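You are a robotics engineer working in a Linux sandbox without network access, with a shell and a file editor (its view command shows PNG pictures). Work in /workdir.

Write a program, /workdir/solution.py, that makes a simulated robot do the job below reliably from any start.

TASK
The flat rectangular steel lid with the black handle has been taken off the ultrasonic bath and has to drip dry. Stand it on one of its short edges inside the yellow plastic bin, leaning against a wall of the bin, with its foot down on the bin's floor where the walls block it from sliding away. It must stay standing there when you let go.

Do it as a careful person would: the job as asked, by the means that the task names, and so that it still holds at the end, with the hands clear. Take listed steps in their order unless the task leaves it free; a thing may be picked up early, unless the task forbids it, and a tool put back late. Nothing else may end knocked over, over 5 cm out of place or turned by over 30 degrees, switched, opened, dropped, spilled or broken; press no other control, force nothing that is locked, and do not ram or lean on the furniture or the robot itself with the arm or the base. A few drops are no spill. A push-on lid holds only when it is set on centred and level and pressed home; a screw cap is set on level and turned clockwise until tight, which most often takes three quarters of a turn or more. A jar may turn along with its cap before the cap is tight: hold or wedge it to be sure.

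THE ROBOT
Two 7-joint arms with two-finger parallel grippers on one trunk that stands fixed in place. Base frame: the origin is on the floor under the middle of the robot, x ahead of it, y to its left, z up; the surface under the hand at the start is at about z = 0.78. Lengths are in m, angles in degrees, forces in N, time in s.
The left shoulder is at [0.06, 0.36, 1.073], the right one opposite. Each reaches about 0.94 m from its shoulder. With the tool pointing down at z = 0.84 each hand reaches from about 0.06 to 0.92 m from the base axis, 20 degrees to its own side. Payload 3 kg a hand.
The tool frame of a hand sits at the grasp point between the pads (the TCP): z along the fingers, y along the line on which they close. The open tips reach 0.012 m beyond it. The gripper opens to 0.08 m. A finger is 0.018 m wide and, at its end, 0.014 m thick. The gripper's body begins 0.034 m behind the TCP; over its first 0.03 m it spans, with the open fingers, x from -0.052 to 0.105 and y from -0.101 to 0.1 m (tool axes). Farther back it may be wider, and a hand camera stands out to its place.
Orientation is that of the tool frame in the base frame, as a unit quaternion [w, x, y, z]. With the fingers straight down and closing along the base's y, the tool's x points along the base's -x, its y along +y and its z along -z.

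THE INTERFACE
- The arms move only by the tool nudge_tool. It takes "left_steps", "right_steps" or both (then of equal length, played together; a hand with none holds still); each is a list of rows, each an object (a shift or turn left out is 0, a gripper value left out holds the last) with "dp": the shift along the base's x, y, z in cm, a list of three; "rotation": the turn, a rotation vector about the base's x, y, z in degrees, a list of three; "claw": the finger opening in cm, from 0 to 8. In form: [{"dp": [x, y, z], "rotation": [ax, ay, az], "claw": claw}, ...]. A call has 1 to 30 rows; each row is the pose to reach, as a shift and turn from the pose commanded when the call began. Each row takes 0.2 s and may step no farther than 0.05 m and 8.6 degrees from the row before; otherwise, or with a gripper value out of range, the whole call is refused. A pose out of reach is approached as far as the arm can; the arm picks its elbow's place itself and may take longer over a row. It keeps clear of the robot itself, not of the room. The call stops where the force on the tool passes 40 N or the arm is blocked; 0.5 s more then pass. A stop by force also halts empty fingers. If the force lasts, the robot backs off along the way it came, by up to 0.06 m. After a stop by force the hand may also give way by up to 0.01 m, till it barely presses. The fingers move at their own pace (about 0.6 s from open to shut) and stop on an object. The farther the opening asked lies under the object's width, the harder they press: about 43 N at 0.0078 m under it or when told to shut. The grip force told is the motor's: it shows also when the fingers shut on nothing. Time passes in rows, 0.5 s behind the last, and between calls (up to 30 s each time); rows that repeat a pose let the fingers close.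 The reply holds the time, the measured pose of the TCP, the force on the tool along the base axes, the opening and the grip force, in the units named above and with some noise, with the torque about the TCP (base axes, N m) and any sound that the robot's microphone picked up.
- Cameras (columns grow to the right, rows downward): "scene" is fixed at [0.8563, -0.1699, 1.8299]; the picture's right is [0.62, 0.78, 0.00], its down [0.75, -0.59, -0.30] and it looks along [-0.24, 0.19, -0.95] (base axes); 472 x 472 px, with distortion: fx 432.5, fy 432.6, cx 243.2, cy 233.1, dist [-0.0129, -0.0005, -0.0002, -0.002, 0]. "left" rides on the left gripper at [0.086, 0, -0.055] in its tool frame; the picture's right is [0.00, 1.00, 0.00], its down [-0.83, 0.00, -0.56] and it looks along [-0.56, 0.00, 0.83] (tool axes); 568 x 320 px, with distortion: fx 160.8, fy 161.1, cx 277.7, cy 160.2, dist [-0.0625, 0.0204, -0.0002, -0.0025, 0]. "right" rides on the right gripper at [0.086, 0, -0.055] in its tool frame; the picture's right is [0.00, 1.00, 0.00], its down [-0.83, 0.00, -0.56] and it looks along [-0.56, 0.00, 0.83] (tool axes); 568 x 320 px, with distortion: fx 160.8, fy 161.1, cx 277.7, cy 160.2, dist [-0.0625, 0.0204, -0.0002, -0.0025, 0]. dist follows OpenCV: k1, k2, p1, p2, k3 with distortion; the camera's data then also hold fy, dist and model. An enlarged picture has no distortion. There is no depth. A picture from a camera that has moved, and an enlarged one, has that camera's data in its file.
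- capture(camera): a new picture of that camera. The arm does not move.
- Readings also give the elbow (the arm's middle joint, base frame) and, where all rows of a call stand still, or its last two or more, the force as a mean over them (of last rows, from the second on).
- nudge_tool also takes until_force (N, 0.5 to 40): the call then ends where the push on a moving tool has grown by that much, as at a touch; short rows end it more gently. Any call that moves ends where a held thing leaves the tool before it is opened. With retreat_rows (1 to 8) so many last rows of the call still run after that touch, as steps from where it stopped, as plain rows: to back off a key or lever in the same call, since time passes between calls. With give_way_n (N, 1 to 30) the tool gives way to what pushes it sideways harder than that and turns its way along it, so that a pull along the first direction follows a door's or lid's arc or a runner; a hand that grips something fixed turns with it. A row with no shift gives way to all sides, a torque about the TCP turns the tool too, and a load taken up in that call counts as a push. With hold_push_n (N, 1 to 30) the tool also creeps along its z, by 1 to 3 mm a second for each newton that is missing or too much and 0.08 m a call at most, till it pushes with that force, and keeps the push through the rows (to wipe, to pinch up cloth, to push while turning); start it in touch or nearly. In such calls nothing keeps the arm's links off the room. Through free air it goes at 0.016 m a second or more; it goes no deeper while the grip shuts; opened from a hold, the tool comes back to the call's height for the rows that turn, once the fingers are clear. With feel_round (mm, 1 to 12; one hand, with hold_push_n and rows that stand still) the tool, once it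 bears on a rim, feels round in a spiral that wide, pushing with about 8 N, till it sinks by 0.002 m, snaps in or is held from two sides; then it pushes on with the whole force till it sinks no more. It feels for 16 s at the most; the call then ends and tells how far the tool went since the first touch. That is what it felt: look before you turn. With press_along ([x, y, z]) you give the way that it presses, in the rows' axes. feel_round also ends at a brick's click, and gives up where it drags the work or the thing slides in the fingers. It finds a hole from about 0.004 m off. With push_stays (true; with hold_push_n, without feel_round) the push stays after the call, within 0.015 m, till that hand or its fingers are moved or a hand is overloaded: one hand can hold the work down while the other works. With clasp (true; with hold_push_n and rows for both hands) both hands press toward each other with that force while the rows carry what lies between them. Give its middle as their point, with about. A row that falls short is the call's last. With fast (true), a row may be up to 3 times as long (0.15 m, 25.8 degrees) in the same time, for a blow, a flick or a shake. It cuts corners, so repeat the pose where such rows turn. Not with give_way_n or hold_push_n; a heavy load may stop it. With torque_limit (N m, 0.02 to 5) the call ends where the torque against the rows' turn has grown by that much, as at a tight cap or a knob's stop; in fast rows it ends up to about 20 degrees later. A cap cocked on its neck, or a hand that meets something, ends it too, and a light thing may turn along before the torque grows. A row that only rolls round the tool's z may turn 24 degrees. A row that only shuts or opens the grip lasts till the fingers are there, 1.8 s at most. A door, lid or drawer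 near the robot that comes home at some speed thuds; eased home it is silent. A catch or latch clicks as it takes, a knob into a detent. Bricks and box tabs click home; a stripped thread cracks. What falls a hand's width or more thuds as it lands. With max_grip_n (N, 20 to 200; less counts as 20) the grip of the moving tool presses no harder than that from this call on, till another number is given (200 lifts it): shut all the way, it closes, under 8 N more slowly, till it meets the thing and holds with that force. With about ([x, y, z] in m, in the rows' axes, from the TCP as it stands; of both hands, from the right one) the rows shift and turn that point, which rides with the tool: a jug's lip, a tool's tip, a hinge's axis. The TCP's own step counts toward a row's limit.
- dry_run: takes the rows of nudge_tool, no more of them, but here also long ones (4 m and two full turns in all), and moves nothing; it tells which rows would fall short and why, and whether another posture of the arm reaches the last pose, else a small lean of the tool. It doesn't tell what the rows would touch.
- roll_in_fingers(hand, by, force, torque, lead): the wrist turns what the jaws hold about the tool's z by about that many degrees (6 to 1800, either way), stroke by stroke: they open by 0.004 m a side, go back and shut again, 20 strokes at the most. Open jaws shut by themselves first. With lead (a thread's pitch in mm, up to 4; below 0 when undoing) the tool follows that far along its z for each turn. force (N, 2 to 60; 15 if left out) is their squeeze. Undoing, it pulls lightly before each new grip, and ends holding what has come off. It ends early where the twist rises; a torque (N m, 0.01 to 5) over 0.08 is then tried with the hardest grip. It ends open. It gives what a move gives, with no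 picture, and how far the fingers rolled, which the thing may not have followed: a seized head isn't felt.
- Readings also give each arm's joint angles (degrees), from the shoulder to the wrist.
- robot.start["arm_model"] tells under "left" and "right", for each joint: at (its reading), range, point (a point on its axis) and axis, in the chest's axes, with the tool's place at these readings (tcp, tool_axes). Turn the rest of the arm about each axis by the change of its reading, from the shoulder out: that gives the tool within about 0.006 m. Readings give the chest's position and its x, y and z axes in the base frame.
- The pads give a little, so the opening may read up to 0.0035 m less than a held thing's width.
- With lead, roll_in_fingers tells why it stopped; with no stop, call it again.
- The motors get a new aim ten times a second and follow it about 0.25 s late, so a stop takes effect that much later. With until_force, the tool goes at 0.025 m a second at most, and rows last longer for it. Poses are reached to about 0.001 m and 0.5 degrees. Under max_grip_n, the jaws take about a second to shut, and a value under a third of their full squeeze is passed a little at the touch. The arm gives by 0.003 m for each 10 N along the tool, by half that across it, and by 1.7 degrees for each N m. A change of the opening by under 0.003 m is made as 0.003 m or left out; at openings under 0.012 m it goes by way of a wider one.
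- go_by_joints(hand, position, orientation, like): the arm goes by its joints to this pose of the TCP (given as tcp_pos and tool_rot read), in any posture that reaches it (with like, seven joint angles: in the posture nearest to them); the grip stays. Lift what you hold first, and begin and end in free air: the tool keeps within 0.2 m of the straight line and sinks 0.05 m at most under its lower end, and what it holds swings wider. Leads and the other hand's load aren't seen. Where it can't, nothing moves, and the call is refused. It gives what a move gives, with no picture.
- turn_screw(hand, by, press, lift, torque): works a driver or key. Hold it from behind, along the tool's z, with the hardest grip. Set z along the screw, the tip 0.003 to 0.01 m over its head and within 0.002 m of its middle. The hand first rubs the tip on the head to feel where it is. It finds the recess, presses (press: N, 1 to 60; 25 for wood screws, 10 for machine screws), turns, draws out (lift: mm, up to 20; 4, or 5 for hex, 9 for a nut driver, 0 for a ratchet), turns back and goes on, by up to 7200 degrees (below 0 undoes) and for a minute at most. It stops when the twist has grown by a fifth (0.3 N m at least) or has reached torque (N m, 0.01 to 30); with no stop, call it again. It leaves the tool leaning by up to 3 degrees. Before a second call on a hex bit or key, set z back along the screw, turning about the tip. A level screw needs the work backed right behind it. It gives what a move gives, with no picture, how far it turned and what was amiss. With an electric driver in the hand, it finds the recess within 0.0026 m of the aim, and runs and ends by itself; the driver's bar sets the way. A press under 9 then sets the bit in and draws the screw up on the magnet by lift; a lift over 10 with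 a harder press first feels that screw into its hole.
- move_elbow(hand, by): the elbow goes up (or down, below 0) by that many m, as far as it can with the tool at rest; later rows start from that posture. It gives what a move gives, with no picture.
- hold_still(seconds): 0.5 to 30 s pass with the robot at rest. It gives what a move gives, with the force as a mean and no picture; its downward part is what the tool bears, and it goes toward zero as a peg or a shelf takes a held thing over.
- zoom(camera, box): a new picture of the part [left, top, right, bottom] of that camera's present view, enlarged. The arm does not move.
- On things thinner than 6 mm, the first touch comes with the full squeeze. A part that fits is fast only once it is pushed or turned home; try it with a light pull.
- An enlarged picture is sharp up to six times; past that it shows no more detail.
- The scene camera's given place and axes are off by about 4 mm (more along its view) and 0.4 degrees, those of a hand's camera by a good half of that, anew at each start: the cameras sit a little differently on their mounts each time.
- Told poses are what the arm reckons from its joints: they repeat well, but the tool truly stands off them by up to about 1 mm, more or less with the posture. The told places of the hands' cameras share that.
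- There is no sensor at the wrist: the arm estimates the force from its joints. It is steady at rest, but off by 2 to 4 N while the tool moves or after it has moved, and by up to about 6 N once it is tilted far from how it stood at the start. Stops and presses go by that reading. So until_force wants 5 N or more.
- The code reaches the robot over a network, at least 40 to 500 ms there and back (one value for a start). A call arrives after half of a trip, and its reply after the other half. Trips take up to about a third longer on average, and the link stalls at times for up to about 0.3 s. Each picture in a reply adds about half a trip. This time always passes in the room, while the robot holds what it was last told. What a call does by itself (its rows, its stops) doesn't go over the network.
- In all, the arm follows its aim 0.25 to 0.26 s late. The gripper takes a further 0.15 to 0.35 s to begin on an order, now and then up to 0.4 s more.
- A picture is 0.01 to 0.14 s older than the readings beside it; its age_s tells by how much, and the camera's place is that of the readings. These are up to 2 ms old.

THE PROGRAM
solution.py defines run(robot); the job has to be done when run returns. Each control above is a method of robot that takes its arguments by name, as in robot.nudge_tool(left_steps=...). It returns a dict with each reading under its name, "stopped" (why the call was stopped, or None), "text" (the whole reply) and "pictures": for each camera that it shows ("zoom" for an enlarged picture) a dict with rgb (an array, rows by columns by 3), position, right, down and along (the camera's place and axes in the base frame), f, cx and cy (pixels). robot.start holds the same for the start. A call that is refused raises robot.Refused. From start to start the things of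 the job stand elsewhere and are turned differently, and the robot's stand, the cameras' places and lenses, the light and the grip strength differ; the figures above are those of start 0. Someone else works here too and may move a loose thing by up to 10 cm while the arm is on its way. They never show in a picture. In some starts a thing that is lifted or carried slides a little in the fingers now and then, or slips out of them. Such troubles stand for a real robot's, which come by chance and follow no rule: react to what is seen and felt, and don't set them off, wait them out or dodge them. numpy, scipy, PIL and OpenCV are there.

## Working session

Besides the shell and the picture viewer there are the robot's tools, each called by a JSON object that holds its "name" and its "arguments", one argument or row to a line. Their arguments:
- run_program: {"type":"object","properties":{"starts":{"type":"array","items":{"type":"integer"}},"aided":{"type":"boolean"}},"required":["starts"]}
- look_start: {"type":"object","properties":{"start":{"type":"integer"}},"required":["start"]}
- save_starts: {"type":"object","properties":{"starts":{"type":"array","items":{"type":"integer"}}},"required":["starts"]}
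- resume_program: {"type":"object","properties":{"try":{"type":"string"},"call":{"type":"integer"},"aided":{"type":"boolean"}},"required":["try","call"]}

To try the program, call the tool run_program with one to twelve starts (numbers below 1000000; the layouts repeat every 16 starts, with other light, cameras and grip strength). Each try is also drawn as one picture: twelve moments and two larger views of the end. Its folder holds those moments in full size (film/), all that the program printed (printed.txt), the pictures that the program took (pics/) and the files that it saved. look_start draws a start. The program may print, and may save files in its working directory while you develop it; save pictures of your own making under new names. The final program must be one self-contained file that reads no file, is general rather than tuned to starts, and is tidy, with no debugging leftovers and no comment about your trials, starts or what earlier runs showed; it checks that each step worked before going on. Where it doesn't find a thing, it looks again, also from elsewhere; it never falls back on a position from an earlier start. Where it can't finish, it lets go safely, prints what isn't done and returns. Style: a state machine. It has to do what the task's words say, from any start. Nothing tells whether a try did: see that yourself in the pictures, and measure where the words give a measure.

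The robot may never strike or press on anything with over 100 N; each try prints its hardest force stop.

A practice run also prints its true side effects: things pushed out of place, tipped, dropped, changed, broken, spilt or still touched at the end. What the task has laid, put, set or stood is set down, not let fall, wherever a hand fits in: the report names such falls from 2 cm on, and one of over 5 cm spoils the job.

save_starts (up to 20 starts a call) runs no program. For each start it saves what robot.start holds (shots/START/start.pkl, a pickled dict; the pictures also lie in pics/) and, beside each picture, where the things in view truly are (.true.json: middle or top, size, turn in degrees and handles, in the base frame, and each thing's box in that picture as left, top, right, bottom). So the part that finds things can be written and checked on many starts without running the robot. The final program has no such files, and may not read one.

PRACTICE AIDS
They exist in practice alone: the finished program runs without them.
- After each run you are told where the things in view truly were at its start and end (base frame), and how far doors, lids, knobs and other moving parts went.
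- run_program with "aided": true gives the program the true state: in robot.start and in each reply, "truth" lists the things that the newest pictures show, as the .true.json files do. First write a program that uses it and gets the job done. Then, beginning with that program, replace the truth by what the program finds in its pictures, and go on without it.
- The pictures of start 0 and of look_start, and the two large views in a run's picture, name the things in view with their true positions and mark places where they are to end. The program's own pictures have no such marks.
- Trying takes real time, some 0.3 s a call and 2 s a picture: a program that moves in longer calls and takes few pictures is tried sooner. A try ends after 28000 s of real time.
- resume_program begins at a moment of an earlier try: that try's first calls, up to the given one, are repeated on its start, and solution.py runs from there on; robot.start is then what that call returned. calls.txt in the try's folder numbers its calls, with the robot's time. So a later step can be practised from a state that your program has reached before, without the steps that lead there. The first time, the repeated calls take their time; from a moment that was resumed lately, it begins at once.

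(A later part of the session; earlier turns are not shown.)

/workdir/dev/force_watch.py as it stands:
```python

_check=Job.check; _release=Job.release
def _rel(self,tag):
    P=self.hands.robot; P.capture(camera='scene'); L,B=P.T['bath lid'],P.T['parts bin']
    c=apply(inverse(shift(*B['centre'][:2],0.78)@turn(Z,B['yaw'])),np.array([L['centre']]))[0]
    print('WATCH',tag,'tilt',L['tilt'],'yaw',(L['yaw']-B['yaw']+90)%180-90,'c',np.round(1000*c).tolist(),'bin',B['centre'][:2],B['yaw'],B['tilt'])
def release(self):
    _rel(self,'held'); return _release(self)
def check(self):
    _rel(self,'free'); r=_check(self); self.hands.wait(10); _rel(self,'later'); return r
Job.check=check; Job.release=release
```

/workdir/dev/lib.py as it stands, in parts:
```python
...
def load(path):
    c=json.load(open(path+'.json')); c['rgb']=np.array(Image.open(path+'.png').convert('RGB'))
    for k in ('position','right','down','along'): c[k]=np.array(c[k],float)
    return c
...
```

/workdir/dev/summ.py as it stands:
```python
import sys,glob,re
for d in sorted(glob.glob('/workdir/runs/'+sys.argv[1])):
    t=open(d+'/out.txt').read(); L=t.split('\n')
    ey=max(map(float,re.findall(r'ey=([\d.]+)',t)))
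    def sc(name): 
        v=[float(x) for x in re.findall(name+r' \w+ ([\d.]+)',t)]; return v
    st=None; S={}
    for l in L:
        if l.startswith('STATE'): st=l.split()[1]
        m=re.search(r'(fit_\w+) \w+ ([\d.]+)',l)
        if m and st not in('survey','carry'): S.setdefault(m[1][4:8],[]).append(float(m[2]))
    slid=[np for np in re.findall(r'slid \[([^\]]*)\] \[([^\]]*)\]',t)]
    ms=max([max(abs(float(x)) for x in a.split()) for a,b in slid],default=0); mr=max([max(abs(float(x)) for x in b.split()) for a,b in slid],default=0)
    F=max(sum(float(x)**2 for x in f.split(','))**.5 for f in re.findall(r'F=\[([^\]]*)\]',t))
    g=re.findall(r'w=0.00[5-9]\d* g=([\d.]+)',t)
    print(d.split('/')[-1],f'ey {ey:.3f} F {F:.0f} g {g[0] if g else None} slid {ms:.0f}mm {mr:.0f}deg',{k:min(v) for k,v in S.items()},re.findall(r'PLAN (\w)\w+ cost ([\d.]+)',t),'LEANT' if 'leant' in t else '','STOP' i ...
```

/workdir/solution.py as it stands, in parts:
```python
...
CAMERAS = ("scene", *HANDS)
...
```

```bash
cat /tmp/a.txt /tmp/b.txt
```

```text
0 9.1s l1.7 l1.4 l2.7 l1.3 l3.3 l2.0 l2.6 l2.0 l2.6 l1.3 l3.0 l1.4 l1.4 l1.8 l1.4 l2.6 l2.8 l2.4 l1.8 l1.6 l1.6 l1.4 l2.5 l2.6 l1.5
1 6.0s l2.7 l1.6 l6.1 l2.7 l2.0 l3.5 l3.1 l7.9 l3.0 l1.9 l8.2 l2.0 l1.8 l6.8 l3.5 l5.1 l3.0 l3.9 l5.1 l4.7 l3.5 l3.5 l5.8 l2.4 l6.4
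2 4.9s l5.2 l7.0 l4.5 l4.6 l5.0 l5.5 l4.0 l6.5 l4.6 l4.1 l4.3 l6.4 DRAGl1.3(0.94,0.22,-2;0,0) l4.2 l4.8 l9.1 l4.2 l6.9 l4.0 l5.0 l11.1 DRAGl1.1(0.96,0.21,-9;0,0) l4.5 l11.5 l4.3
3 5.8s l4.1 l4.8 l3.7 l3.9 l5.3 l4.1 l4.4 l3.6 l4.5 l4.1 l3.7 l4.4 l4.2 l5.3 l7.6 l3.4 l3.5 l3.9 l5.6 l4.0 l4.3 l5.6 l3.9 l3.4 l3.6
4 7.8s l2.1 l2.9 l3.2 l2.2 l2.2 l3.0 l2.9 l1.8 l2.7 l1.7 l2.9 l2.8 l2.8 l2.5 l3.6 l2.2 l2.3 l2.0 l3.1 l2.5 l2.2 l1.8 l1.7 l2.3 l1.7
5 4.6s l3.8 l4.2 l3.7 l6.0 l3.6 l4.2 l3.5 l4.7 l3.3 l3.5 l3.6 l3.7 l3.5 l4.4 l3.4 l6.8 l4.2 l3.7 l4.7 l3.4 l3.5 l3.4 l4.8 l3.8 l5.8
6 9.0s l2.7 l2.3 l3.3 l2.6 l3.2 l4.7 l3.3 l2.8 l2.3 l3.6 l3.0 l2.8 l4.4 l2.8 l3.4 l3.4 l2.5 l2.3 l3.2 l4.3 l2.4 l3.2 l4.3 l2.4 l4.1
7 5.4s l3.1 l2.9 DRAGl1.9(0.97,0.10,16;0,0) l1.6 l2.7 l1.8 l6.6 DRAGl1.7(0.95,0.11,9;0,0) l3.1 l1.8 l5.3 l1.4 l1.5 l2.4 l2.1 l1.6 l6.4 l1.6 l3.6 l1.8 DRAGl0.7(0.94,0.06,4;0,0) l1.8 DRAGl1.9(0.97,0.12,9;0,0) l1.5 DRAGl0.6(0.94,0.10,1;0,0)
8 7.2s l3.4 l3.7 l3.5 l4.0 l4.2 l4.0 l3.2 l3.5 l5.0 l3.9 l4.0 l3.7 l3.2 l3.8 l4.1 l3.6 l4.3 l3.2 l3.7 l4.8 l3.8 l3.2 l3.4 l3.2 l3.2
9 13.1s l1.5 l1.5 l1.2 l1.3 l1.5 l1.3 l1.4 l1.3 l1.4 l1.3 l1.3 l1.6 l1.3 l2.1 l2.1 l1.2 l1.4 l1.4 l1.4 l1.3 l1.3 l5.4 l1.3 l1.5 l1.4
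10 4.7s l3.7 DRAGl0.5(0.94,0.13,-46;0,0) l6.4 DRAGl0.8(0.97,0.13,-56;0,0) l3.0 DRAGl0.5(0.93,0.13,-48;0,0) DRAGl0.9(0.94,0.22,-58;0,0) l16.1 l2.8 l3.6 l4.7 l3.5 l6.9 l2.9 l2.1 l3.2 l15.4 DRAGl1.0(0.93,0.08,-54;0,0) l4.3 l3.7 DRAGl1.7(0.92,0.07,-55;0,0) l15.3 l3.1 l3.7 l2.8
11 1.5s l4.8 l7.7 l6.1 l6.2 l3.7 l3.9 l7.5 l4.7 l4.0 l3.9 l5.4 l4.7 l3.9 DRAGl1.4(0.86,0.36,-61;0,0) l4.1 l4.9 DRAGl1.0(0.89,0.29,-61;0,0) DRAGl1.3(0.86,0.34,-66;0,0) l7.9 DRAGl1.0(0.89,0.29,-66;0,0) l7.3 l4.0 l7.3 l8.0 l4.1
12 6.7s l2.7 l4.7 l4.4 l2.4 l4.3 l2.5 l3.3 l5.1 l3.4 l3.9 l3.1 l7.3 l4.4 l3.6 l4.3 l4.8 l2.7 l4.2 l4.6 l4.2 l2.6 l3.2 l4.2 l3.3 l4.4
13 5.7s l3.2 l2.2 l3.9 l3.3 l2.8 l2.4 l3.6 l3.2 l7.1 l6.4 l3.4 l2.1 l3.9 l5.2 l3.7 l2.4 l3.2 l7.2 l2.1 l3.8 l2.6 l2.1 l2.1 l2.1 l2.7
14 8.5s l2.1 l2.1 l2.2 l2.0 l1.8 l2.4 l2.2 l1.9 l2.1 l2.0 l1.9 l1.9 l2.9 l2.5 l1.9 l2.1 l2.9 l2.8 l2.2 l2.7 l2.5 l2.4 l1.8 l2.5 l1.9
15 3.3s l4.5 l4.2 l6.0 l4.3 l6.1 l4.7 l5.7 l4.4 l4.2 l5.0 l4.9 l4.8 l4.7 l4.9 l4.5 l4.6 l4.8 l5.6 l4.9 l5.0 l5.9 l5.0 l5.0 l4.4 l4.5
```

```bash
cd /workdir && grep -l "STATE fetch" runs/*/out.txt; ls dev; for f in $(grep -l "STATE fetch" runs/*/out.txt | tail -2); do echo $f; grep -A22 "STATE fetch" $f | cut -c1-200 | head -26; done
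```

```text
runs/012_start24/out.txt
runs/012_start26/out.txt
runs/014_start4/out.txt
runs/014_start9/out.txt
runs/017_start58/out.txt
aided1.py
aided2.py
cases.py
common.py
draw.py
ed.py
exp_base.py
force_drag.py
force_drop.py
force_fault.py
force_rim.py
force_slide.py
force_watch.py
harness.py
lib.py
replay.py
slip.py
solution_v2_41deg.py
statics.py
summ.py
t_bias.py
t_cover.py
t_elbow.py
t_far.py
t_far2.py
t_flip.py
t_held.py
t_log.py
t_model.py
t_plain.py
t_plan.py
t_sag.py
t_score.py
t_shelf.py
t_slips.py
t_view.py
t_vis.py
t_where.py
unused.py
runs/014_start9/out.txt
STATE fetch
Setback in fetch: the arms cannot get the lid from where it lies
STATE recover
  #442 hold_still t=377.0   
STATE survey
    #445 fit_bin slr 0.92 0.91/0.94 [0.76, -0.161, 0.78] hd 170 sl 0.0  ERR [1.6 1.9 0.5] -0.1
    #445 fit_bin slr 0.84 0.75/0.94 [0.759, -0.163, 0.78] hd -10 sl -0.0  ERR [ 0.8 -0.1  0.5] -0.1
    #445 fit_lying_lid slr 0.41 0.42/0.23/0.73 [0.487, 0.389, 0.783] hd 90 sl -0.0  ERR [235.1 565.8 782.5] 74.7
    #445 fit_lying_lid slr 0.68 0.81/0.46/0.84 [1.131, -0.495, 0.771] hd 149 sl 4.7  ERR [ 879.8 -318.4  770.1] -45.7
    #447 fit_lying_lid lr 0.50 0.58/0.33/0.64 [1.125, -0.494, 0.772] hd 154 sl 5.1  ERR [ 873.4 -318.4  771.9] -40.9
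    #447 fit_lying_lid slr 0.74 0.75/0.60/0.90 [1.038, -0.304, 0.783] hd 84 sl 0.0  ERR [ 786.5 -127.   782.5] 68.8
    #450 fit_lying_lid slr 0.63 0.70/0.58/0.64 [1.036, -0.305, 0.783] hd 90 sl -0.0  ERR [ 783.7 -128.2  782.5] 75.1
    #450 fit_bin slr 0.92 0.91/0.94 [0.76, -0.161, 0.78] hd 170 sl 0.0  ERR [1.5 1.9 0.5] -0.1
    #450 fit_bin slr 0.84 0.75/0.94 [0.759, -0.163, 0.78] hd -10 sl -0.0  ERR [ 0.8 -0.   0.5] -0.0
STATE choose
STATE fetch
Setback in fetch: the arms cannot get the lid from where it lies
STATE recover
  #451 hold_still t=382.0   
STATE survey
    #454 fit_bin slr 0.93 0.91/0.94 [0.76, -0.161, 0.78] hd 170 sl 0.0  ERR [1.6 1.8 0.5] -0.1
    #454 fit_bin slr 0.84 0.74/0.94 [0.759, -0.163, 0.78] hd -10 sl -0.0  ERR [ 0.8 -0.1  0.5] -0.1
    #454 fit_lying_lid slr 0.42 0.45/0.23/0.74 [0.488, 0.392, 0.783] hd 90 sl -0.0  ERR [235.6 569.2 782.5] 74.9
    #457 fit_lying_lid slr 0.34 0.32/0.25/0.48 [0.487, 0.396, 0.787] hd 89 sl -2.8  ERR [235.4 574.  787. ] 74.0
    #457 fit_lying_lid slr 0.69 0.81/0.48/0.86 [1.105, -0.475, 0.776] hd 153 sl -0.1  ERR [ 852.9 -297.7  775.6] -42.3
    #459 fit_lying_lid lr 0.47 0.63/0.34/0.47 [1.087, -0.472, 0.783] hd 143 sl -0.0  ERR [ 835.2 -294.9  782.5] -52.2
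runs/017_start58/out.txt
STATE fetch
  #24 nudge_tool t=36.3 left n=2 p=[0.5029, 0.3483, 1.1891] F=[0.2, 2.2, -2.1] w=0.0 g=22.0 q=[-26, -23, 23, 123, 9, 79, -5]  ey=0.308 
  #25 go_by_joints t=39.5 left n=0 p=[0.8151, 0.1594, 0.8712] F=[2.0, 0.9, -1.5] w=0.0 g=22.5 q=[11, 48, 4, 80, -4, 37, 0] like [0, 0, 0, 0, 0, 0, 0] ey=0.297 
    #28 fit_lying_lid slr 0.86 0.84/0.84/0.92 [0.929, 0.094, 0.783] hd 127 sl 0.0  ERR [ 1.1 -1.3 -0.5] -0.5
  #29 nudge_tool t=45.4 left n=6 p=[0.833, 0.1549, 0.804] F=[0.5, 0.4, -0.7] w=0.0 g=22.4 q=[12, 59, 4, 71, -4, 35, 0]  ey=0.290 
  #30 nudge_tool t=47.6 left n=6 p=[0.8339, 0.1543, 0.8003] F=[-2.9, 0.7, 9.4] w=0.0 g=22.4 q=[12, 60, 4, 70, -4, 35, 0]  ey=0.289 
  #31 nudge_tool t=52.4 left n=19 p=[0.7592, 0.2013, 0.8003] F=[4.7, -1.9, 12.4] w=0.0 g=22.1 q=[8, 46, 5, 98, -4, 21, -2]  ey=0.313 
  #32 nudge_tool t=54.6 left n=6 p=[0.7382, 0.2077, 0.8601] F=[0.5, 0.8, -1.4] w=0.0 g=22.5 q=[7, 36, 5, 105, -4, 24, -2]  ey=0.320 
  #33 nudge_tool t=57.2 left n=8 p=[0.7384, 0.2079, 1.0807] F=[0.1, 0.8, -1.6] w=0.0 g=22.6 q=[6, 18, 7, 98, -1, 50, -4]  ey=0.332 
  #34 go_by_joints t=59.5 left n=0 p=[0.5032, 0.3483, 1.189] F=[0.8, 1.8, -0.1] w=0.0 g=22.1 q=[-26, -23, 23, 123, 9, 79, -5] like [0, 0, 0, 0, 0, 0, 0] ey=0.308 
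STATE survey
    #37 fit_bin slr 0.93 0.93/0.94 [0.774, -0.167, 0.78] hd 175 sl -0.0  ERR [-0.9 -0.   0.5] -0.4
    #37 fit_bin slr 0.86 0.79/0.94 [0.774, -0.168, 0.78] hd -5 sl 0.0  ERR [-0.8 -1.1  0.5] -0.4
    #37 fit_lying_lid slr 0.92 0.92/0.88/0.95 [0.853, 0.141, 0.783] hd 127 sl 0.0  ERR [ 2.4 -1.5 -0.5] -0.4
    #40 fit_lying_lid slr 0.84 0.80/0.82/0.92 [0.854, 0.145, 0.783] hd 127 sl -0.0  ERR [ 2.9  1.6 -0.5] -0.4
    #40 fit_bin slr 0.93 0.93/0.94 [0.774, -0.167, 0.78] hd 175 sl -0.0  ERR [-0.9 -0.   0.5] -0.4
    #40 fit_bin slr 0.86 0.79/0.94 [0.774, -0.168, 0.78] hd -5 sl 0.0  ERR [-0.7 -1.2  0.5] -0.4
STATE choose
  PLAN left cost 3.01 gripz [-0.41, 0.0, -0.91] meet [0.76, 0.21, 0.99] yaw -140 pinch [0.112, 0.065] dir [-0.71, -0.71] edge 0.676 cpu 2.0
STATE grasp
  #41 nudge_tool t=68.4 left n=2 p=[0.5032, 0.3485, 1.1889] F=[0.6, 1.5, -0.5] w=0.032 g=0.0 q=[-26, -23, 23, 123, 9, 79, -5]  ey=0.308 
  #42 go_by_joints t=71.6 left n=0 p=[0.8369, 0.1678, 0.8689] F=[0.3, 2.0, 0.1] w=0.032 g=0.0 q=[6, 52, 8, 76, 17, 36, -55] like [0, 0, 1, 0, -1, 0, 0] ey=0.316 
    #45 fit_lying_lid slr 0.84 0.81/0.82/0.88 [0.851, 0.144, 0.783] hd 126 sl -0.0  ERR [-0.3  0.8 -0.5] -0.6
```

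```bash
cd /workdir && cat src/*.py dev/force_watch.py dev/harness.py > solution.py; python -c "import ast;ast.parse(open('solution.py').read())"
```

```text
(no output)
```

{"name": "run_program", "arguments": {
  "starts": [2003,76,118,117,123,127,116,126,120,112],
  "aided": true
}}

```text
start 2003: the program ran to its end; ended at 117 s after 74 calls; force stops 0; side effects: none; picture: runs/032_start2003/film.png
truly, at the start (base frame, m): bath lid middle [0.741, 0.333, 0.796], turned -6.0 degrees; parts bin middle [0.82, -0.016, 0.842], turned 140.0 degrees; valve spring middle [0.722, -0.22, 0.805], turned -90.0 degrees; engine valve middle [0.78, -0.22, 0.835], turned -90.0 degrees; valve spring middle [0.722, -0.262, 0.805], turned -50.0 degrees; engine valve middle [0.78, -0.262, 0.835], turned -90.0 degrees; valve spring middle [0.722, -0.304, 0.805], turned -10.0 degrees; engine valve middle [0.78, -0.304, 0.835], turned -90.0 degrees
truly, at the end (base frame, m): bath lid middle [0.85, 0.02, 0.916], turned -87.0 degrees; parts bin middle [0.821, -0.01, 0.842], turned 139.0 degrees; valve spring middle [0.722, -0.262, 0.805], turned -50.0 degrees; valve spring middle [0.722, -0.304, 0.805], turned -10.0 degrees; valve spring middle [0.722, -0.22, 0.805], turned -90.0 degrees; valve spring middle [0.722, -0.346, 0.805], turned 30.0 degrees
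truly, parts that move: tester probe slides from 0 (shut) to 110 (open) mm: 0 at the start, 0 to 0 on the way, 0 at the end; air valve lever turns from 0 (shut) to 90 (open) degrees: 0 at the start, 0 to 0 on the way, 0 at the end; measure button slides from 0 (shut) to 4 (open) mm: -0 at the start, -0 to -0 on the way, -0 at the end; air pressure selector turns from -45 (shut) to 45 (open) degrees: 45 at the start, 45 to 45 on the way, 45 at the end; blow-off hood turns from 0 (shut) to 105 (open) degrees: -0 at the start, -0 to -0 on the way, -0 at the end; blow-off stop button slides from 0 (shut) to 4 (open) mm: -0 at the start, -0 to -0 on the way, -0 at the end
Done: the lid leans in the bin, 12 degrees from upright.

start 76: the program ran to its end; ended at 137 s after 74 calls; force stops 0; side effects: none; picture: runs/032_start76/film.png
truly, at the start (base frame, m): bath lid middle [0.739, 0.288, 0.796], turned 3.0 degrees; parts bin middle [0.759, 0.036, 0.842], turned 128.0 degrees; lab beaker middle [0.78, 0.47, 0.827], turned -90.0 degrees
truly, at the end (base frame, m): bath lid middle [0.798, 0.065, 0.915], turned 80.0 degrees; parts bin middle [0.764, 0.046, 0.842], turned 125.0 degrees; valve spring middle [0.722, -0.306, 0.805], turned -90.0 degrees; valve spring middle [0.722, -0.348, 0.805], turned -50.0 degrees; valve spring middle [0.722, -0.39, 0.805], turned -10.0 degrees; valve spring middle [0.722, -0.432, 0.805], turned 30.0 degrees
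truly, parts that move: tester probe slides from 0 (shut) to 110 (open) mm: 0 at the start, 0 to 0 on the way, 0 at the end; rinse water lever turns from 0 (shut) to 80 (open) degrees: 0 at the start, 0 to 0 on the way, 0 at the end; air valve lever turns from 0 (shut) to 90 (open) degrees: 0 at the start, 0 to 0 on the way, 0 at the end; measure button slides from 0 (shut) to 4 (open) mm: -0 at the start, -0 to -0 on the way, -0 at the end; air pressure selector turns from -45 (shut) to 45 (open) degrees: 45 at the start, 45 to 45 on the way, 45 at the end
Done: the lid leans in the bin, 12 degrees from upright.

start 118: the program ran to its end; ended at 110 s after 74 calls; force stops 0; side effects: none; picture: runs/032_start118/film.png
truly, at the start (base frame, m): bath lid middle [0.707, 0.297, 0.796], turned -3.0 degrees; parts bin middle [0.732, 0.05, 0.842], turned 107.0 degrees; lab beaker middle [0.73, 0.52, 0.827], turned -90.0 degrees; valve spring middle [0.672, -0.227, 0.805], turned -90.0 degrees; engine valve middle [0.73, -0.227, 0.835], turned -90.0 degrees; valve spring middle [0.672, -0.269, 0.805], turned -50.0 degrees; engine valve middle [0.73, -0.269, 0.835], turned -90.0 degrees; valve spring middle [0.672, -0.311, 0.805], turned -10.0 degrees; engine valve middle [0.73, -0.311, 0.835], turned -90.0 degrees; tester probe middle [0.977, 0.33, 1.089], slid to 0.0 (shut 0.0, open 0.11)
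truly, at the end (base frame, m): bath lid middle [0.78, 0.064, 0.916], turned 59.0 degrees; parts bin middle [0.739, 0.055, 0.842], turned 105.0 degrees; valve spring middle [0.672, -0.269, 0.805], turned -50.0 degrees; valve spring middle [0.672, -0.311, 0.805], turned -10.0 degrees; valve spring middle [0.672, -0.227, 0.805], turned -90.0 degrees; valve spring middle [0.672, -0.353, 0.805], turned 30.0 degrees; engine valve middle [0.73, -0.269, 0.835], turned -90.0 degrees; engine valve middle [0.73, -0.311, 0.835], turned -90.0 degrees; engine valve middle [0.73, -0.227, 0.835], turned -90.0 degrees; engine valve middle [0.73, -0.353, 0.835], turned -90.0 degrees; long steel tray middle [0.7, -0.327, 0.791], turned -90.0 degrees
truly, parts that move: tester probe slides from 0 (shut) to 110 (open) mm: 0 at the start, 0 to 0 on the way, 0 at the end; air valve lever turns from 0 (shut) to 90 (open) degrees: 0 at the start, 0 to 0 on the way, 0 at the end; rinse water lever turns from 0 (shut) to 80 (open) degrees: 0 at the start, 0 to 0 on the way, 0 at the end; measure button slides from 0 (shut) to 4 (open) mm: -0 at the start, -0 to -0 on the way, -0 at the end; blow-off hood turns from 0 (shut) to 105 (open) degrees: -0 at the start, -0 to -0 on the way, -0 at the end; air pressure selector turns from -45 (shut) to 45 (open) degrees: 45 at the start, 45 to 45 on the way, 45 at the end
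Done: the lid leans in the bin, 11 degrees from upright.

start 117: the program ran to its end; ended at 115 s after 89 calls; force stops 0; side effects: none; picture: runs/032_start117/film.png
truly, at the start (base frame, m): bath lid middle [0.766, 0.263, 0.796], turned -26.0 degrees; parts bin middle [0.865, -0.022, 0.842], turned 106.0 degrees; lab beaker middle [0.78, 0.47, 0.827], turned -90.0 degrees
truly, at the end (base frame, m): bath lid middle [0.909, -0.01, 0.916], turned -121.0 degrees; parts bin middle [0.868, -0.019, 0.842], turned 105.0 degrees; valve spring middle [0.722, -0.279, 0.805], turned -90.0 degrees; valve spring middle [0.722, -0.321, 0.805], turned -50.0 degrees; valve spring middle [0.722, -0.363, 0.805], turned -10.0 degrees; valve spring middle [0.722, -0.405, 0.805], turned 30.0 degrees
truly, parts that move: tester probe slides from 0 (shut) to 110 (open) mm: 0 at the start, 0 to 0 on the way, 0 at the end; rinse water lever turns from 0 (shut) to 80 (open) degrees: 0 at the start, 0 to 0 on the way, 0 at the end; air valve lever turns from 0 (shut) to 90 (open) degrees: 0 at the start, 0 to 0 on the way, 0 at the end; measure button slides from 0 (shut) to 4 (open) mm: -0 at the start, -0 to -0 on the way, -0 at the end; blow-off hood turns from 0 (shut) to 105 (open) degrees: -0 at the start, -0 to -0 on the way, -0 at the end; air pressure selector turns from -45 (shut) to 45 (open) degrees: 45 at the start, 45 to 45 on the way, 45 at the end
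Setback in grasp: the lid is no longer where it lay | Done: the lid leans in the bin, 11 degrees from upright.

start 123: the program ran to its end; ended at 164 s after 97 calls; force stops 0; side effects: none; picture: runs/032_start123/film.png
truly, at the start (base frame, m): bath lid middle [0.803, 0.274, 0.796], turned -60.0 degrees; parts bin middle [0.924, -0.033, 0.842], turned -132.0 degrees
truly, at the end (base frame, m): bath lid middle [0.882, 0.001, 0.915], turned -86.0 degrees; parts bin middle [0.914, -0.024, 0.842], turned -131.0 degrees
truly, parts that move: measure button slides from 0 (shut) to 4 (open) mm: -0 at the start, -0 to -0 on the way, -0 at the end; tester probe slides from 0 (shut) to 110 (open) mm: 0 at the start, 0 to 0 on the way, 0 at the end; air valve lever turns from 0 (shut) to 90 (open) degrees: 0 at the start, 0 to 0 on the way, 0 at the end; blow-off hood turns from 0 (shut) to 105 (open) degrees: -0 at the start, -0 to -0 on the way, -0 at the end; air pressure selector turns from -45 (shut) to 45 (open) degrees: 45 at the start, 45 to 45 on the way, 45 at the end
Setback in lift: the left hand did not arrive: stopped in row 7 (left hand): the held thin | Done: the lid leans in the bin, 11 degrees from upright.

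start 127: the program ran to its end; ended at 101 s after 74 calls; force stops 0; side effects: none; picture: runs/032_start127/film.png
truly, at the start (base frame, m): bath lid middle [0.801, 0.275, 0.796], turned 31.0 degrees; parts bin middle [0.881, -0.017, 0.842], turned -81.0 degrees
truly, at the end (base frame, m): bath lid middle [0.929, -0.01, 0.915], turned -35.0 degrees; parts bin middle [0.891, -0.02, 0.842], turned -80.0 degrees
truly, parts that move: tester probe slides from 0 (shut) to 110 (open) mm: 0 at the start, 0 to 0 on the way, 0 at the end; air valve lever turns from 0 (shut) to 90 (open) degrees: 0 at the start, 0 to 0 on the way, 0 at the end; measure button slides from 0 (shut) to 4 (open) mm: -0 at the start, -0 to -0 on the way, -0 at the end; blow-off hood turns from 0 (shut) to 105 (open) degrees: -0 at the start, -0 to -0 on the way, -0 at the end; air pressure selector turns from -45 (shut) to 45 (open) degrees: 45 at the start, 45 to 45 on the way, 45 at the end
Done: the lid leans in the bin, 13 degrees from upright.

start 116: the program ran to its end; ended at 103 s after 74 calls; force stops 0; side effects: none; picture: runs/032_start116/film.png
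truly, at the start (base frame, m): bath lid middle [0.742, 0.259, 0.796], turned -96.0 degrees; parts bin middle [0.808, -0.105, 0.842], turned -111.0 degrees; valve spring middle [0.722, -0.282, 0.805], turned -90.0 degrees; valve spring middle [0.722, -0.324, 0.805], turned -50.0 degrees; engine valve middle [0.78, -0.282, 0.835], turned -90.0 degrees
truly, at the end (base frame, m): bath lid middle [0.85, -0.127, 0.915], turned -158.0 degrees; parts bin middle [0.815, -0.109, 0.842], turned -113.0 degrees; valve spring middle [0.722, -0.282, 0.805], turned -90.0 degrees; valve spring middle [0.722, -0.324, 0.805], turned -50.0 degrees; valve spring middle [0.722, -0.366, 0.805], turned -10.0 degrees; valve spring middle [0.722, -0.408, 0.805], turned 30.0 degrees
truly, parts that move: measure button slides from 0 (shut) to 4 (open) mm: -0 at the start, -0 to -0 on the way, -0 at the end; tester probe slides from 0 (shut) to 110 (open) mm: 0 at the start, 0 to 0 on the way, 0 at the end; air valve lever turns from 0 (shut) to 90 (open) degrees: 0 at the start, 0 to 0 on the way, 0 at the end; blow-off hood turns from 0 (shut) to 105 (open) degrees: -0 at the start, -0 to -0 on the way, -0 at the end; air pressure selector turns from -45 (shut) to 45 (open) degrees: 45 at the start, 45 to 45 on the way, 45 at the end; blow-off stop button slides from 0 (shut) to 4 (open) mm: -0 at the start, -0 to -0 on the way, -0 at the end; blow-off start button slides from 0 (shut) to 4 (open) mm: -0 at the start, -0 to -0 on the way, -0 at the end
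Done: the lid leans in the bin, 12 degrees from upright.

start 126: the program ran to its end; ended at 202 s after 117 calls; force stops 0; side effects: none; picture: runs/032_start126/film.png
truly, at the start (base frame, m): bath lid middle [0.724, 0.26, 0.796], turned -125.0 degrees; parts bin middle [0.812, -0.071, 0.842], turned 143.0 degrees; valve spring middle [0.722, -0.309, 0.805], turned -90.0 degrees; valve spring middle [0.722, -0.351, 0.805], turned -50.0 degrees; engine valve middle [0.78, -0.309, 0.835], turned -90.0 degrees; valve spring middle [0.722, -0.393, 0.805], turned -10.0 degrees; engine valve middle [0.78, -0.351, 0.835], turned -90.0 degrees
truly, at the end (base frame, m): bath lid middle [0.839, -0.031, 0.916], turned -171.0 degrees; parts bin middle [0.816, -0.066, 0.842], turned 143.0 degrees; valve spring middle [0.722, -0.309, 0.805], turned -90.0 degrees; valve spring middle [0.722, -0.351, 0.805], turned -50.0 degrees; valve spring middle [0.722, -0.393, 0.805], turned -10.0 degrees
truly, parts that move: tester probe slides from 0 (shut) to 110 (open) mm: 0 at the start, 0 to 0 on the way, 0 at the end; air valve lever turns from 0 (shut) to 90 (open) degrees: 0 at the start, 0 to 0 on the way, 0 at the end; rinse water lever turns from 0 (shut) to 80 (open) degrees: 0 at the start, 0 to 0 on the way, 0 at the end; measure button slides from 0 (shut) to 4 (open) mm: -0 at the start, -0 to -0 on the way, -0 at the end; blow-off hood turns from 0 (shut) to 105 (open) degrees: -0 at the start, -0 to -0 on the way, -0 at the end; air pressure selector turns from -45 (shut) to 45 (open) degrees: 45 at the start, 45 to 45 on the way, 45 at the end
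Setback in grasp: the lid is no longer where it lay | Setback in lift: the left hand did not arrive: stopped in row 5 (left hand): the held thin | Done: the lid leans in the bin, 11 degrees from upright.

start 120: the program ran to its end; ended at 129 s after 94 calls; force stops 0; side effects: none; picture: runs/032_start120/film.png
truly, at the start (base frame, m): bath lid middle [0.723, 0.248, 0.796], turned -68.0 degrees; parts bin middle [0.825, -0.113, 0.842], turned -10.0 degrees; valve spring middle [0.722, -0.286, 0.805], turned -90.0 degrees; valve spring middle [0.722, -0.328, 0.805], turned -50.0 degrees; engine valve middle [0.78, -0.286, 0.835], turned -90.0 degrees; engine valve middle [0.78, -0.328, 0.835], turned -90.0 degrees; valve spring middle [0.722, -0.37, 0.805], turned -10.0 degrees; engine valve middle [0.78, -0.37, 0.835], turned -90.0 degrees; valve spring middle [0.722, -0.412, 0.805], turned 30.0 degrees; engine valve middle [0.78, -0.412, 0.835], turned -90.0 degrees; long steel tray middle [0.75, -0.386, 0.791], turned -90.0 degrees
truly, at the end (base frame, m): bath lid middle [0.817, -0.163, 0.915], turned 123.0 degrees; parts bin middle [0.829, -0.128, 0.842], turned -13.0 degrees; valve spring middle [0.722, -0.286, 0.805], turned -90.0 degrees; valve spring middle [0.722, -0.328, 0.805], turned -50.0 degrees; valve spring middle [0.722, -0.37, 0.805], turned -10.0 degrees; valve spring middle [0.722, -0.412, 0.805], turned 30.0 degrees
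truly, parts that move: tester probe slides from 0 (shut) to 110 (open) mm: 0 at the start, 0 to 0 on the way, 0 at the end; air valve lever turns from 0 (shut) to 90 (open) degrees: 0 at the start, 0 to 0 on the way, 0 at the end; blow-off hood turns from 0 (shut) to 105 (open) degrees: -0 at the start, -0 to -0 on the way, -0 at the end; air pressure selector turns from -45 (shut) to 45 (open) degrees: 45 at the start, 45 to 45 on the way, 45 at the end; blow-off stop button slides from 0 (shut) to 4 (open) mm: -0 at the start, -0 to -0 on the way, -0 at the end
Setback in grasp: the lid is no longer where it lay | Done: the lid leans in the bin, 12 degrees from upright.

start 112: the program ran to its end; ended at 165 s after 97 calls; force stops 0; side effects: none; picture: runs/032_start112/film.png
truly, at the start (base frame, m): bath lid middle [0.763, 0.251, 0.796], turned -154.0 degrees; parts bin middle [0.744, -0.153, 0.842], turned 51.0 degrees; lab beaker middle [0.78, 0.47, 0.827], turned -90.0 degrees; tester probe middle [1.027, 0.28, 1.089], slid to 0.0 (shut 0.0, open 0.11); valve spring middle [0.722, -0.35, 0.805], turned -90.0 degrees; valve spring middle [0.722, -0.392, 0.805], turned -50.0 degrees; engine valve middle [0.78, -0.35, 0.835], turned -90.0 degrees; valve spring middle [0.722, -0.434, 0.805], turned -10.0 degrees
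truly, at the end (base frame, m): bath lid middle [0.708, -0.126, 0.915], turned -83.0 degrees; parts bin middle [0.741, -0.148, 0.842], turned 52.0 degrees; valve spring middle [0.722, -0.35, 0.805], turned -90.0 degrees; valve spring middle [0.722, -0.392, 0.805], turned -50.0 degrees; valve spring middle [0.722, -0.434, 0.805], turned -10.0 degrees
truly, parts that move: tester probe slides from 0 (shut) to 110 (open) mm: 0 at the start, 0 to 0 on the way, 0 at the end; air valve lever turns from 0 (shut) to 90 (open) degrees: 0 at the start, 0 to 0 on the way, 0 at the end; rinse water lever turns from 0 (shut) to 80 (open) degrees: 0 at the start, 0 to 0 on the way, 0 at the end; measure button slides from 0 (shut) to 4 (open) mm: -0 at the start, -0 to -0 on the way, -0 at the end; blow-off hood turns from 0 (shut) to 105 (open) degrees: -0 at the start, -0 to -0 on the way, -0 at the end; air pressure selector turns from -45 (shut) to 45 (open) degrees: 45 at the start, 45 to 45 on the way, 45 at the end
Setback in lift: the left hand did not arrive: stopped in row 7 (left hand): the held thin | Done: the lid leans in the bin, 11 degrees from upright.
```

```bash
cd /workdir && python dev/summ.py '032_*'; grep -h "WATCH" runs/032_*/out.txt | awk '{print $2,$4,$6}' | paste - - -; grep -E "STATE|PLAN|ey=" runs/032_start2003/out.txt | cut -c1-190 | sed -n 4,18p; head -30 runs/031_start2003/calls.txt | cut -c1-120; ls shots | head -30 | tr '\n' ' '
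```

```text
032_start112 ey 0.331 F 5 g 29.2 slid 4mm 0deg {'lyin': 0.83, 'held': 0.82, 'bin': 0.67, 'lid': 0.85} [('l', '1.65'), ('l', '1.51')]   
032_start116 ey 0.351 F 5 g 43.2 slid 3mm 1deg {'lyin': 0.87, 'held': 0.84, 'bin': 0.73, 'lid': 0.79} [('l', '1.98')]   
032_start117 ey 0.350 F 4 g 33.8 slid 5mm 1deg {'lyin': 0.29, 'held': 0.79, 'bin': 0.54, 'lid': 0.81} [('l', '3.78'), ('l', '4.11')]   
032_start118 ey 0.337 F 4 g 29.4 slid 2mm 0deg {'lyin': 0.84, 'held': 0.8, 'bin': 0.68, 'lid': 0.81} [('l', '2.56')]   
032_start120 ey 0.353 F 5 g 24.8 slid 3mm 4deg {'lyin': 0.53, 'held': 0.82, 'bin': 0.68, 'lid': 0.88} [('l', '3.40'), ('l', '3.54')]   
032_start123 ey 0.334 F 3 g 30.8 slid 5mm 1deg {'lyin': 0.85, 'held': 0.78, 'bin': 0.63, 'lid': 0.81} [('l', '4.73'), ('l', '4.79')]   
032_start126 ey 0.316 F 4 g 37.9 slid 6mm 6deg {'lyin': 0.45, 'held': 0.84, 'bin': 0.68, 'lid': 0.86} [('l', '1.95'), ('l', '2.41'), ('l', '2.43')]   
032_start127 ey 0.352 F 5 g 27.2 slid 2mm 1deg {'lyin': 0.85, 'held': 0.8, 'bin': 0.69, 'lid': 0.84} [('l', '4.45')]   
032_start2003 ey 0.347 F 3 g 24.7 slid 4mm 1deg {'lyin': 0.87, 'held': 0.79, 'bin': 0.68, 'lid': 0.84} [('l', '4.02')]   
032_start76 ey 0.337 F 5 g 35.9 slid 2mm 1deg {'lyin': 0.83, 'held': 0.79, 'bin': 0.63, 'lid': 0.8} [('l', '2.69')]   
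held 78 45.0	free 78 45.0	later 78 45.0
held 78 -45.0	free 78 -45.0	later 78 -45.0
held 79 -46.0	free 79 -46.0	later 79 -46.0
held 79 -48.0	free 79 -46.0	later 79 -46.0
held 77 -46.0	free 77 -44.0	later 77 -44.0
held 79 47.0	free 79 45.0	later 79 45.0
held 79 50.0	free 79 46.0	later 79 46.0
held 78 48.0	free 78 45.0	later 78 45.0
held 79 -46.0	free 79 -46.0	later 79 -46.0
held 78 -45.0	free 78 -45.0	later 78 -45.0
  PLAN left cost 4.02 gripz [0.21, 0.0, -0.98] meet [0.69, 0.21, 0.99] yaw -40 pinch [0.112, -0.065] dir [-0.87, 0.5] edge 0.608 cpu 6.1
STATE grasp
  #9 nudge_tool t=16.3 left n=2 p=[0.5033, 0.3486, 1.1888] F=[-0.2, 1.5, -0.4] w=0.0319 g=0.1 q=[-26, -23, 23, 123, 9, 79, -5]  ey=0.308 
  #10 go_by_joints t=18.9 left n=0 p=[0.7283, 0.3339, 0.873] F=[0.1, -0.7, -1.4] w=0.0319 g=0.0 q=[18, 32, -16, 109, 19, 29, -16] like [-1, 0, 1, 0, -1, 0, 1] ey=0.308 
  #14 nudge_tool t=21.5 left n=2 p=[0.7273, 0.3355, 0.8743] F=[0.3, -0.1, -0.3] w=0.0319 g=0.1 q=[18, 32, -16, 110, 19, 29, -16]  ey=0.309 
  #15 nudge_tool t=25.2 left n=6 p=[0.7424, 0.333, 0.8047] F=[1.4, 0.0, -0.8] w=0.0319 g=0.1 q=[15, 42, -13, 104, 21, 24, -18]  ey=0.307 
  #19 nudge_tool t=28.2 left n=2 p=[0.7423, 0.3333, 0.8047] F=[0.0, 0.2, -0.9] w=0.0075 g=24.7 q=[16, 42, -13, 104, 21, 24, -17]  ey=0.305 
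STATE lift
  #20 nudge_tool t=31.2 left n=11 p=[0.7399, 0.3341, 0.9501] F=[-0.7, -0.4, -2.0] w=0.0075 g=24.8 q=[19, 26, -18, 106, 14, 38, -13]  ey=0.317 
  #21 nudge_tool t=34.2 left n=11 p=[0.6795, 0.2177, 1.0124] F=[0.4, 0.7, -2.5] w=0.0075 g=25.1 q=[4, 10, 11, 124, 66, 17, -85]  ey=0.336 
STATE hand_over
  #33 nudge_tool t=50.9 left n=2 p=[0.6805, 0.2172, 1.012] F=[0.7, 0.3, -1.0] w=0.0316 g=0.0 q=[3, 10, 12, 124, 66, 17, -86]  ey=0.335 
  #34 nudge_tool t=53.0 left n=6 p=[0.6438, 0.2478, 1.0643] F=[0.0, -0.8, -0.8] w=0.0316 g=0.1 q=[2, -2, 9, 132, 60, 22, -80]  ey=0.344 
  #35 nudge_tool t=54.4 left n=3 p=[0.6438, 0.2475, 1.1294] F=[-0.6, 0.7, -2.3] w=0.0316 g=0.0 q=[0, -7, 9, 129, 49, 29, -68]  ey=0.347 
  #36 go_by_joints t=56.8 left n=0 p=[0.5035, 0.3484, 1.1888] F=[0.8, 1.0, -1.7] w=0.0316 g=0.0 q=[-25, -23, 22, 123, 9, 79, -5] like [1, 0, 0, 0, 0, 0, 0] ey=0.309 
1 1.7 s go_by_joints
2 4.2 s go_by_joints
3 4.5 s capture
4 4.9 s capture
5 5.4 s capture
6 7.1 s zoom
7 7.5 s zoom
8 7.9 s zoom
9 16.0 s nudge_tool
10 18.7 s go_by_joints
11 19.0 s zoom
12 19.4 s capture
13 19.8 s zoom
14 21.9 s hold_still
15 23.9 s nudge_tool
16 26.1 s nudge_tool
17 28.4 s go_by_joints
18 28.6 s capture
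19 29.1 s capture
20 29.5 s capture
21 30.4 s zoom
22 30.8 s zoom
23 31.3 s zoom
24 34.7 s hold_still
25 35.0 s capture
26 35.4 s capture
27 35.8 s capture
28 36.7 s zoom
29 37.1 s zoom
30 37.5 s zoom
0 1 10 11 12 13 14 15 2 3 4 5 6 7 8 9 
```

```bash
cd /workdir && python - <<'E'
import glob,re
R=[]
for d in sorted(glob.glob('runs/03[02]_*/out.txt'))+sorted(glob.glob('runs/02[789]_*/out.txt')):
    st=None; best={}
    for l in open(d):
        if l.startswith('STATE'): st=l.split()[1]
        m=re.match(r'\s+#(\d+) fit_bin \w+ ([\d.]+)',l)
        if m and st in('carry','lower','touch_down','check'): best[(st,m[1])]=max(best.get((st,m[1]),0),float(m[2]))
    k=min(best,key=best.get); R.append((best[k],k[0],d.split('/')[1]))
print(sorted(R)[:8])
E
cat > dev/resume_shim.py <<'E'

_run0=run
def run(robot):
    first=pickle.load(open('/workdir/shots/3/start.pkl','rb'))
    st=dict(first); st.update({k:v for k,v in robot.start.items() if k!='pictures'})
    st['pictures']={c:robot.capture(camera=c)['pictures'][c] for c in CAMERAS}
    class R:
        start=st; Refused=robot.Refused
        def __getattr__(s,n): return getattr(robot,n)
    _run0(R())
E
cat src/*.py dev/force_watch.py dev/harness.py dev/resume_shim.py > solution.py
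```

```text
[(0.57, 'lower', '027_start72'), (0.69, 'lower', '032_start123'), (0.71, 'lower', '027_start71'), (0.72, 'lower', '030_start109'), (0.73, 'check', '029_start92'), (0.73, 'lower', '030_start97'), (0.74, 'check', '027_start79'), (0.74, 'lower', '030_start102')]
```

{"name": "resume_program", "arguments": {
  "try": "031_start2003",
  "call": 17,
  "aided": true
}}

```text
start 2003: the program ran to its end; ended at 142 s after 75 calls; force stops 0; side effects: none; picture: runs/033_start2003/film.png
truly, at the start (base frame, m): bath lid middle [0.741, 0.333, 0.796], turned -6.0 degrees; parts bin middle [0.82, -0.016, 0.842], turned 140.0 degrees; valve spring middle [0.722, -0.22, 0.805], turned -90.0 degrees; engine valve middle [0.78, -0.22, 0.835], turned -90.0 degrees; valve spring middle [0.722, -0.262, 0.805], turned -50.0 degrees; engine valve middle [0.78, -0.262, 0.835], turned -90.0 degrees; valve spring middle [0.722, -0.304, 0.805], turned -10.0 degrees; engine valve middle [0.78, -0.304, 0.835], turned -90.0 degrees
truly, at the end (base frame, m): bath lid middle [0.849, 0.022, 0.915], turned -86.0 degrees; parts bin middle [0.821, -0.008, 0.842], turned 139.0 degrees; valve spring middle [0.722, -0.262, 0.805], turned -50.0 degrees; valve spring middle [0.722, -0.304, 0.805], turned -10.0 degrees; valve spring middle [0.722, -0.22, 0.805], turned -90.0 degrees; valve spring middle [0.722, -0.346, 0.805], turned 30.0 degrees
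truly, parts that move: tester probe slides from 0 (shut) to 110 (open) mm: 0 at the start, 0 to 0 on the way, 0 at the end; air valve lever turns from 0 (shut) to 90 (open) degrees: 0 at the start, 0 to 0 on the way, 0 at the end; rinse water lever turns from 0 (shut) to 80 (open) degrees: 0 at the start, 0 to 0 on the way, 0 at the end; measure button slides from 0 (shut) to 4 (open) mm: -0 at the start, -0 to -0 on the way, -0 at the end; air pressure selector turns from -45 (shut) to 45 (open) degrees: 45 at the start, 45 to 45 on the way, 45 at the end; blow-off hood turns from 0 (shut) to 105 (open) degrees: -0 at the start, -0 to -0 on the way, -0 at the end; blow-off stop button slides from 0 (shut) to 4 (open) mm: -0 at the start, -0 to -0 on the way, -0 at the end
Done: the lid leans in the bin, 11 degrees from upright.
```

```bash
cd /workdir && grep -E "STATE|PLAN|ey=|fit_lying" runs/033_start2003/out.txt | cut -c1-190 | sed -n 1,22p; grep -E "STATE|fit_bin|fit_held" runs/027_start72/out.txt | sed -n '/STATE carry/,$p' | cut -c1-170
```

```text
STATE survey
    #3 fit_lying_lid slr 0.92 0.90/0.92/0.93 [0.75, 0.385, 0.783] hd 176 sl -0.0  ERR [-1.8 -2.8 -0.5] -0.4
    #6 fit_lying_lid slr 0.89 0.88/0.84/0.95 [0.753, 0.388, 0.783] hd 176 sl 0.0  ERR [ 1.3 -0.3 -0.5] 0.0
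STATE choose
  PLAN left cost 4.75 gripz [0.21, 0.0, -0.98] meet [0.69, 0.21, 0.99] yaw -40 pinch [0.112, -0.065] dir [-0.87, 0.5] edge 0.608 cpu 5.7
STATE grasp
  #7 nudge_tool t=40.5 left n=2 p=[0.5031, 0.3483, 1.1891] F=[0.6, 0.6, 0.3] w=0.0319 g=0.0 q=[-26, -23, 23, 123, 9, 79, -5]  ey=0.308 
  #8 go_by_joints t=43.1 left n=0 p=[0.739, 0.3885, 0.8737] F=[0.5, 0.1, -0.5] w=0.0319 g=0.1 q=[18, 35, -21, 106, 25, 32, -23] like [-1, 0, 1, 0, 0, 0, 0] ey=0.315 
    #11 fit_lying_lid slr 0.85 0.83/0.80/0.94 [0.752, 0.388, 0.783] hd -4 sl -0.0  ERR [ 0.3  0.3 -0.5] 0.0
  #12 nudge_tool t=45.6 left n=2 p=[0.7378, 0.389, 0.8736] F=[0.3, 0.9, -0.1] w=0.0319 g=0.1 q=[18, 34, -21, 107, 24, 30, -23]  ey=0.314 
  #13 nudge_tool t=49.2 left n=6 p=[0.7523, 0.3891, 0.8048] F=[-0.5, 0.3, -0.6] w=0.0319 g=0.1 q=[14, 44, -17, 101, 27, 27, -25]  ey=0.317 
    #16 fit_lying_lid slr 0.86 0.92/0.76/0.91 [0.751, 0.389, 0.783] hd -4 sl -0.0  ERR [-0.6  0.6 -0.5] 0.1
  #17 nudge_tool t=52.2 left n=2 p=[0.7523, 0.389, 0.8049] F=[0.0, 0.1, -0.7] w=0.0075 g=24.5 q=[14, 44, -17, 101, 27, 27, -25]  ey=0.317 
STATE lift
  #18 nudge_tool t=55.2 left n=11 p=[0.7512, 0.3884, 0.9495] F=[0.2, 0.7, -3.4] w=0.0075 g=25.7 q=[18, 29, -23, 102, 19, 40, -18]  ey=0.322 
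  #19 nudge_tool t=58.1 left n=11 p=[0.6794, 0.2176, 1.0127] F=[0.1, 0.7, -1.8] w=0.0075 g=25.3 q=[8, 10, 7, 124, 67, 17, -86]  ey=0.331 
STATE hand_over
  #31 nudge_tool t=74.4 left n=2 p=[0.6799, 0.2166, 1.0122] F=[1.2, 1.0, -1.4] w=0.0316 g=0.0 q=[8, 10, 7, 124, 68, 17, -87]  ey=0.331 
  #32 nudge_tool t=76.3 left n=6 p=[0.6429, 0.248, 1.064] F=[0.9, 1.1, -0.8] w=0.0316 g=0.2 q=[7, -2, 5, 132, 60, 22, -80]  ey=0.345 
  #33 nudge_tool t=77.8 left n=3 p=[0.643, 0.2476, 1.1302] F=[0.0, 1.2, -1.1] w=0.0316 g=0.0 q=[5, -7, 5, 130, 48, 28, -68]  ey=0.350 
  #34 go_by_joints t=80.2 left n=0 p=[0.503, 0.3489, 1.1889] F=[-0.1, -0.6, -1.6] w=0.0316 g=0.0 q=[-25, -23, 22, 123, 9, 79, -5] like [1, 0, -1, 0, 0, 0, 0] ey=0.309 
STATE carry
STATE carry
    #54 fit_bin slr 0.85 0.86/0.84 [0.823, -0.113, 0.78] hd -10 sl -0.0  ERR [-2.2  0.5  0.5] -0.3
    #54 fit_bin slr 0.76 0.69/0.84 [0.823, -0.112, 0.78] hd 169 sl 0.0  ERR [-1.8  1.4  0.5] -0.6
STATE lower
    #59 fit_held_lid slr 0.83 0.83/0.84/0.81 [0.848, -0.079, 1.07] hd -149 sl 61.5 slid [1.6 0.3 2.3] [ -0.4 -27.4   0.2] ERR [-0.8  0.6 -1.5] 2.0
    #59 fit_bin slr 0.57 0.37/0.87 [0.823, -0.135, 0.78] hd -9 sl -0.0  ERR [-0.4 10.4  0.5] 0.2
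    #59 fit_bin slr 0.50 0.30/0.82 [0.825, -0.117, 0.78] hd 171 sl 0.0  ERR [ 2.4 27.9  0.5] 0.1
STATE recover
STATE recover
STATE carry
    #70 fit_bin slr 0.86 0.88/0.84 [0.823, -0.143, 0.78] hd -9 sl -0.0  ERR [-0.4  1.6  0.5] 0.1
    #70 fit_bin slr 0.78 0.73/0.84 [0.823, -0.143, 0.78] hd 171 sl 0.0  ERR [-0.3  1.7  0.5] 0.3
STATE lower
    #75 fit_held_lid slr 0.86 0.85/0.87/0.86 [0.817, -0.138, 1.058] hd -159 sl 81.6 slid [-0.8  0.4  1.2] [0.1 0.7 0.2] ERR [-0.9 -1.  -3. ] 7.7
    #75 fit_bin slr 0.81 0.76/0.86 [0.822, -0.146, 0.78] hd -8 sl -0.0  ERR [-1.1 -0.7  0.5] 0.5
    #75 fit_bin slr 0.78 0.71/0.87 [0.822, -0.142, 0.78] hd 172 sl 0.0  ERR [-0.7  3.2  0.5] 0.7
    #79 fit_held_lid slr 0.85 0.85/0.82/0.89 [0.815, -0.14, 1.059] hd -157 sl 82.0 slid [-0.1  0.3 -0.8] [0.2 0.3 0.1] ERR [-0.5 -1.5 -2.4] 6.6
    #79 fit_bin slr 0.80 0.74/0.85 [0.822, -0.146, 0.78] hd -8 sl -0.0  ERR [-1.3 -0.5  0.5] 0.6
    #79 fit_bin slr 0.79 0.73/0.86 [0.822, -0.142, 0.78] hd 172 sl 0.0  ERR [-0.8  3.3  0.5] 0.9
    #83 fit_held_lid slr 0.87 0.87/0.90/0.84 [0.814, -0.139, 0.928] hd -149 sl 82.3 slid [0.8 0.2 1.3] [-0.4 -1.2  0. ] ERR [-1.5 -0.3 -3.6] 15.1
    #83 fit_bin slr 0.80 0.79/0.82 [0.822, -0.146, 0.78] hd -9 sl -0.0  ERR [-1.1 -1.4  0.5] 0.2
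    #83 fit_bin slr 0.70 0.60/0.83 [0.822, -0.14, 0.78] hd 171 sl 0.0  ERR [-0.6  4.7  0.5] 0.3
STATE touch_down
    #88 fit_held_lid slr 0.85 0.82/0.89/0.83 [0.818, -0.108, 0.913] hd -140 sl 78.8 slid [ 1.1  0.1 -0.8] [-0.2  0.1 -0.4] ERR [-0.5 -2.7 -2.6] 9.6
    #88 fit_bin slr 0.82 0.78/0.86 [0.827, -0.14, 0.78] hd -5 sl -0.0  ERR [-1.6  0.   0.5] -0.2
    #88 fit_bin slr 0.71 0.59/0.86 [0.827, -0.139, 0.78] hd 175 sl 0.0  ERR [-1.8  1.2  0.5] -0.2
STATE release
STATE check
    #103 fit_bin slr 0.81 0.72/0.90 [0.826, -0.139, 0.78] hd -5 sl -0.0  ERR [-3.   1.4  0.5] -0.4
```

```bash
cd /workdir && cat src/*.py > solution.py && python dev/unused.py solution.py | grep -v blank; awk 'length>120' solution.py; cp solution.py dev/solution_v3_steep.py; md5sum solution.py
```

```text
unused global run
a42f2914579f5f1410c7ee8fc71cd1a6  solution.py
```

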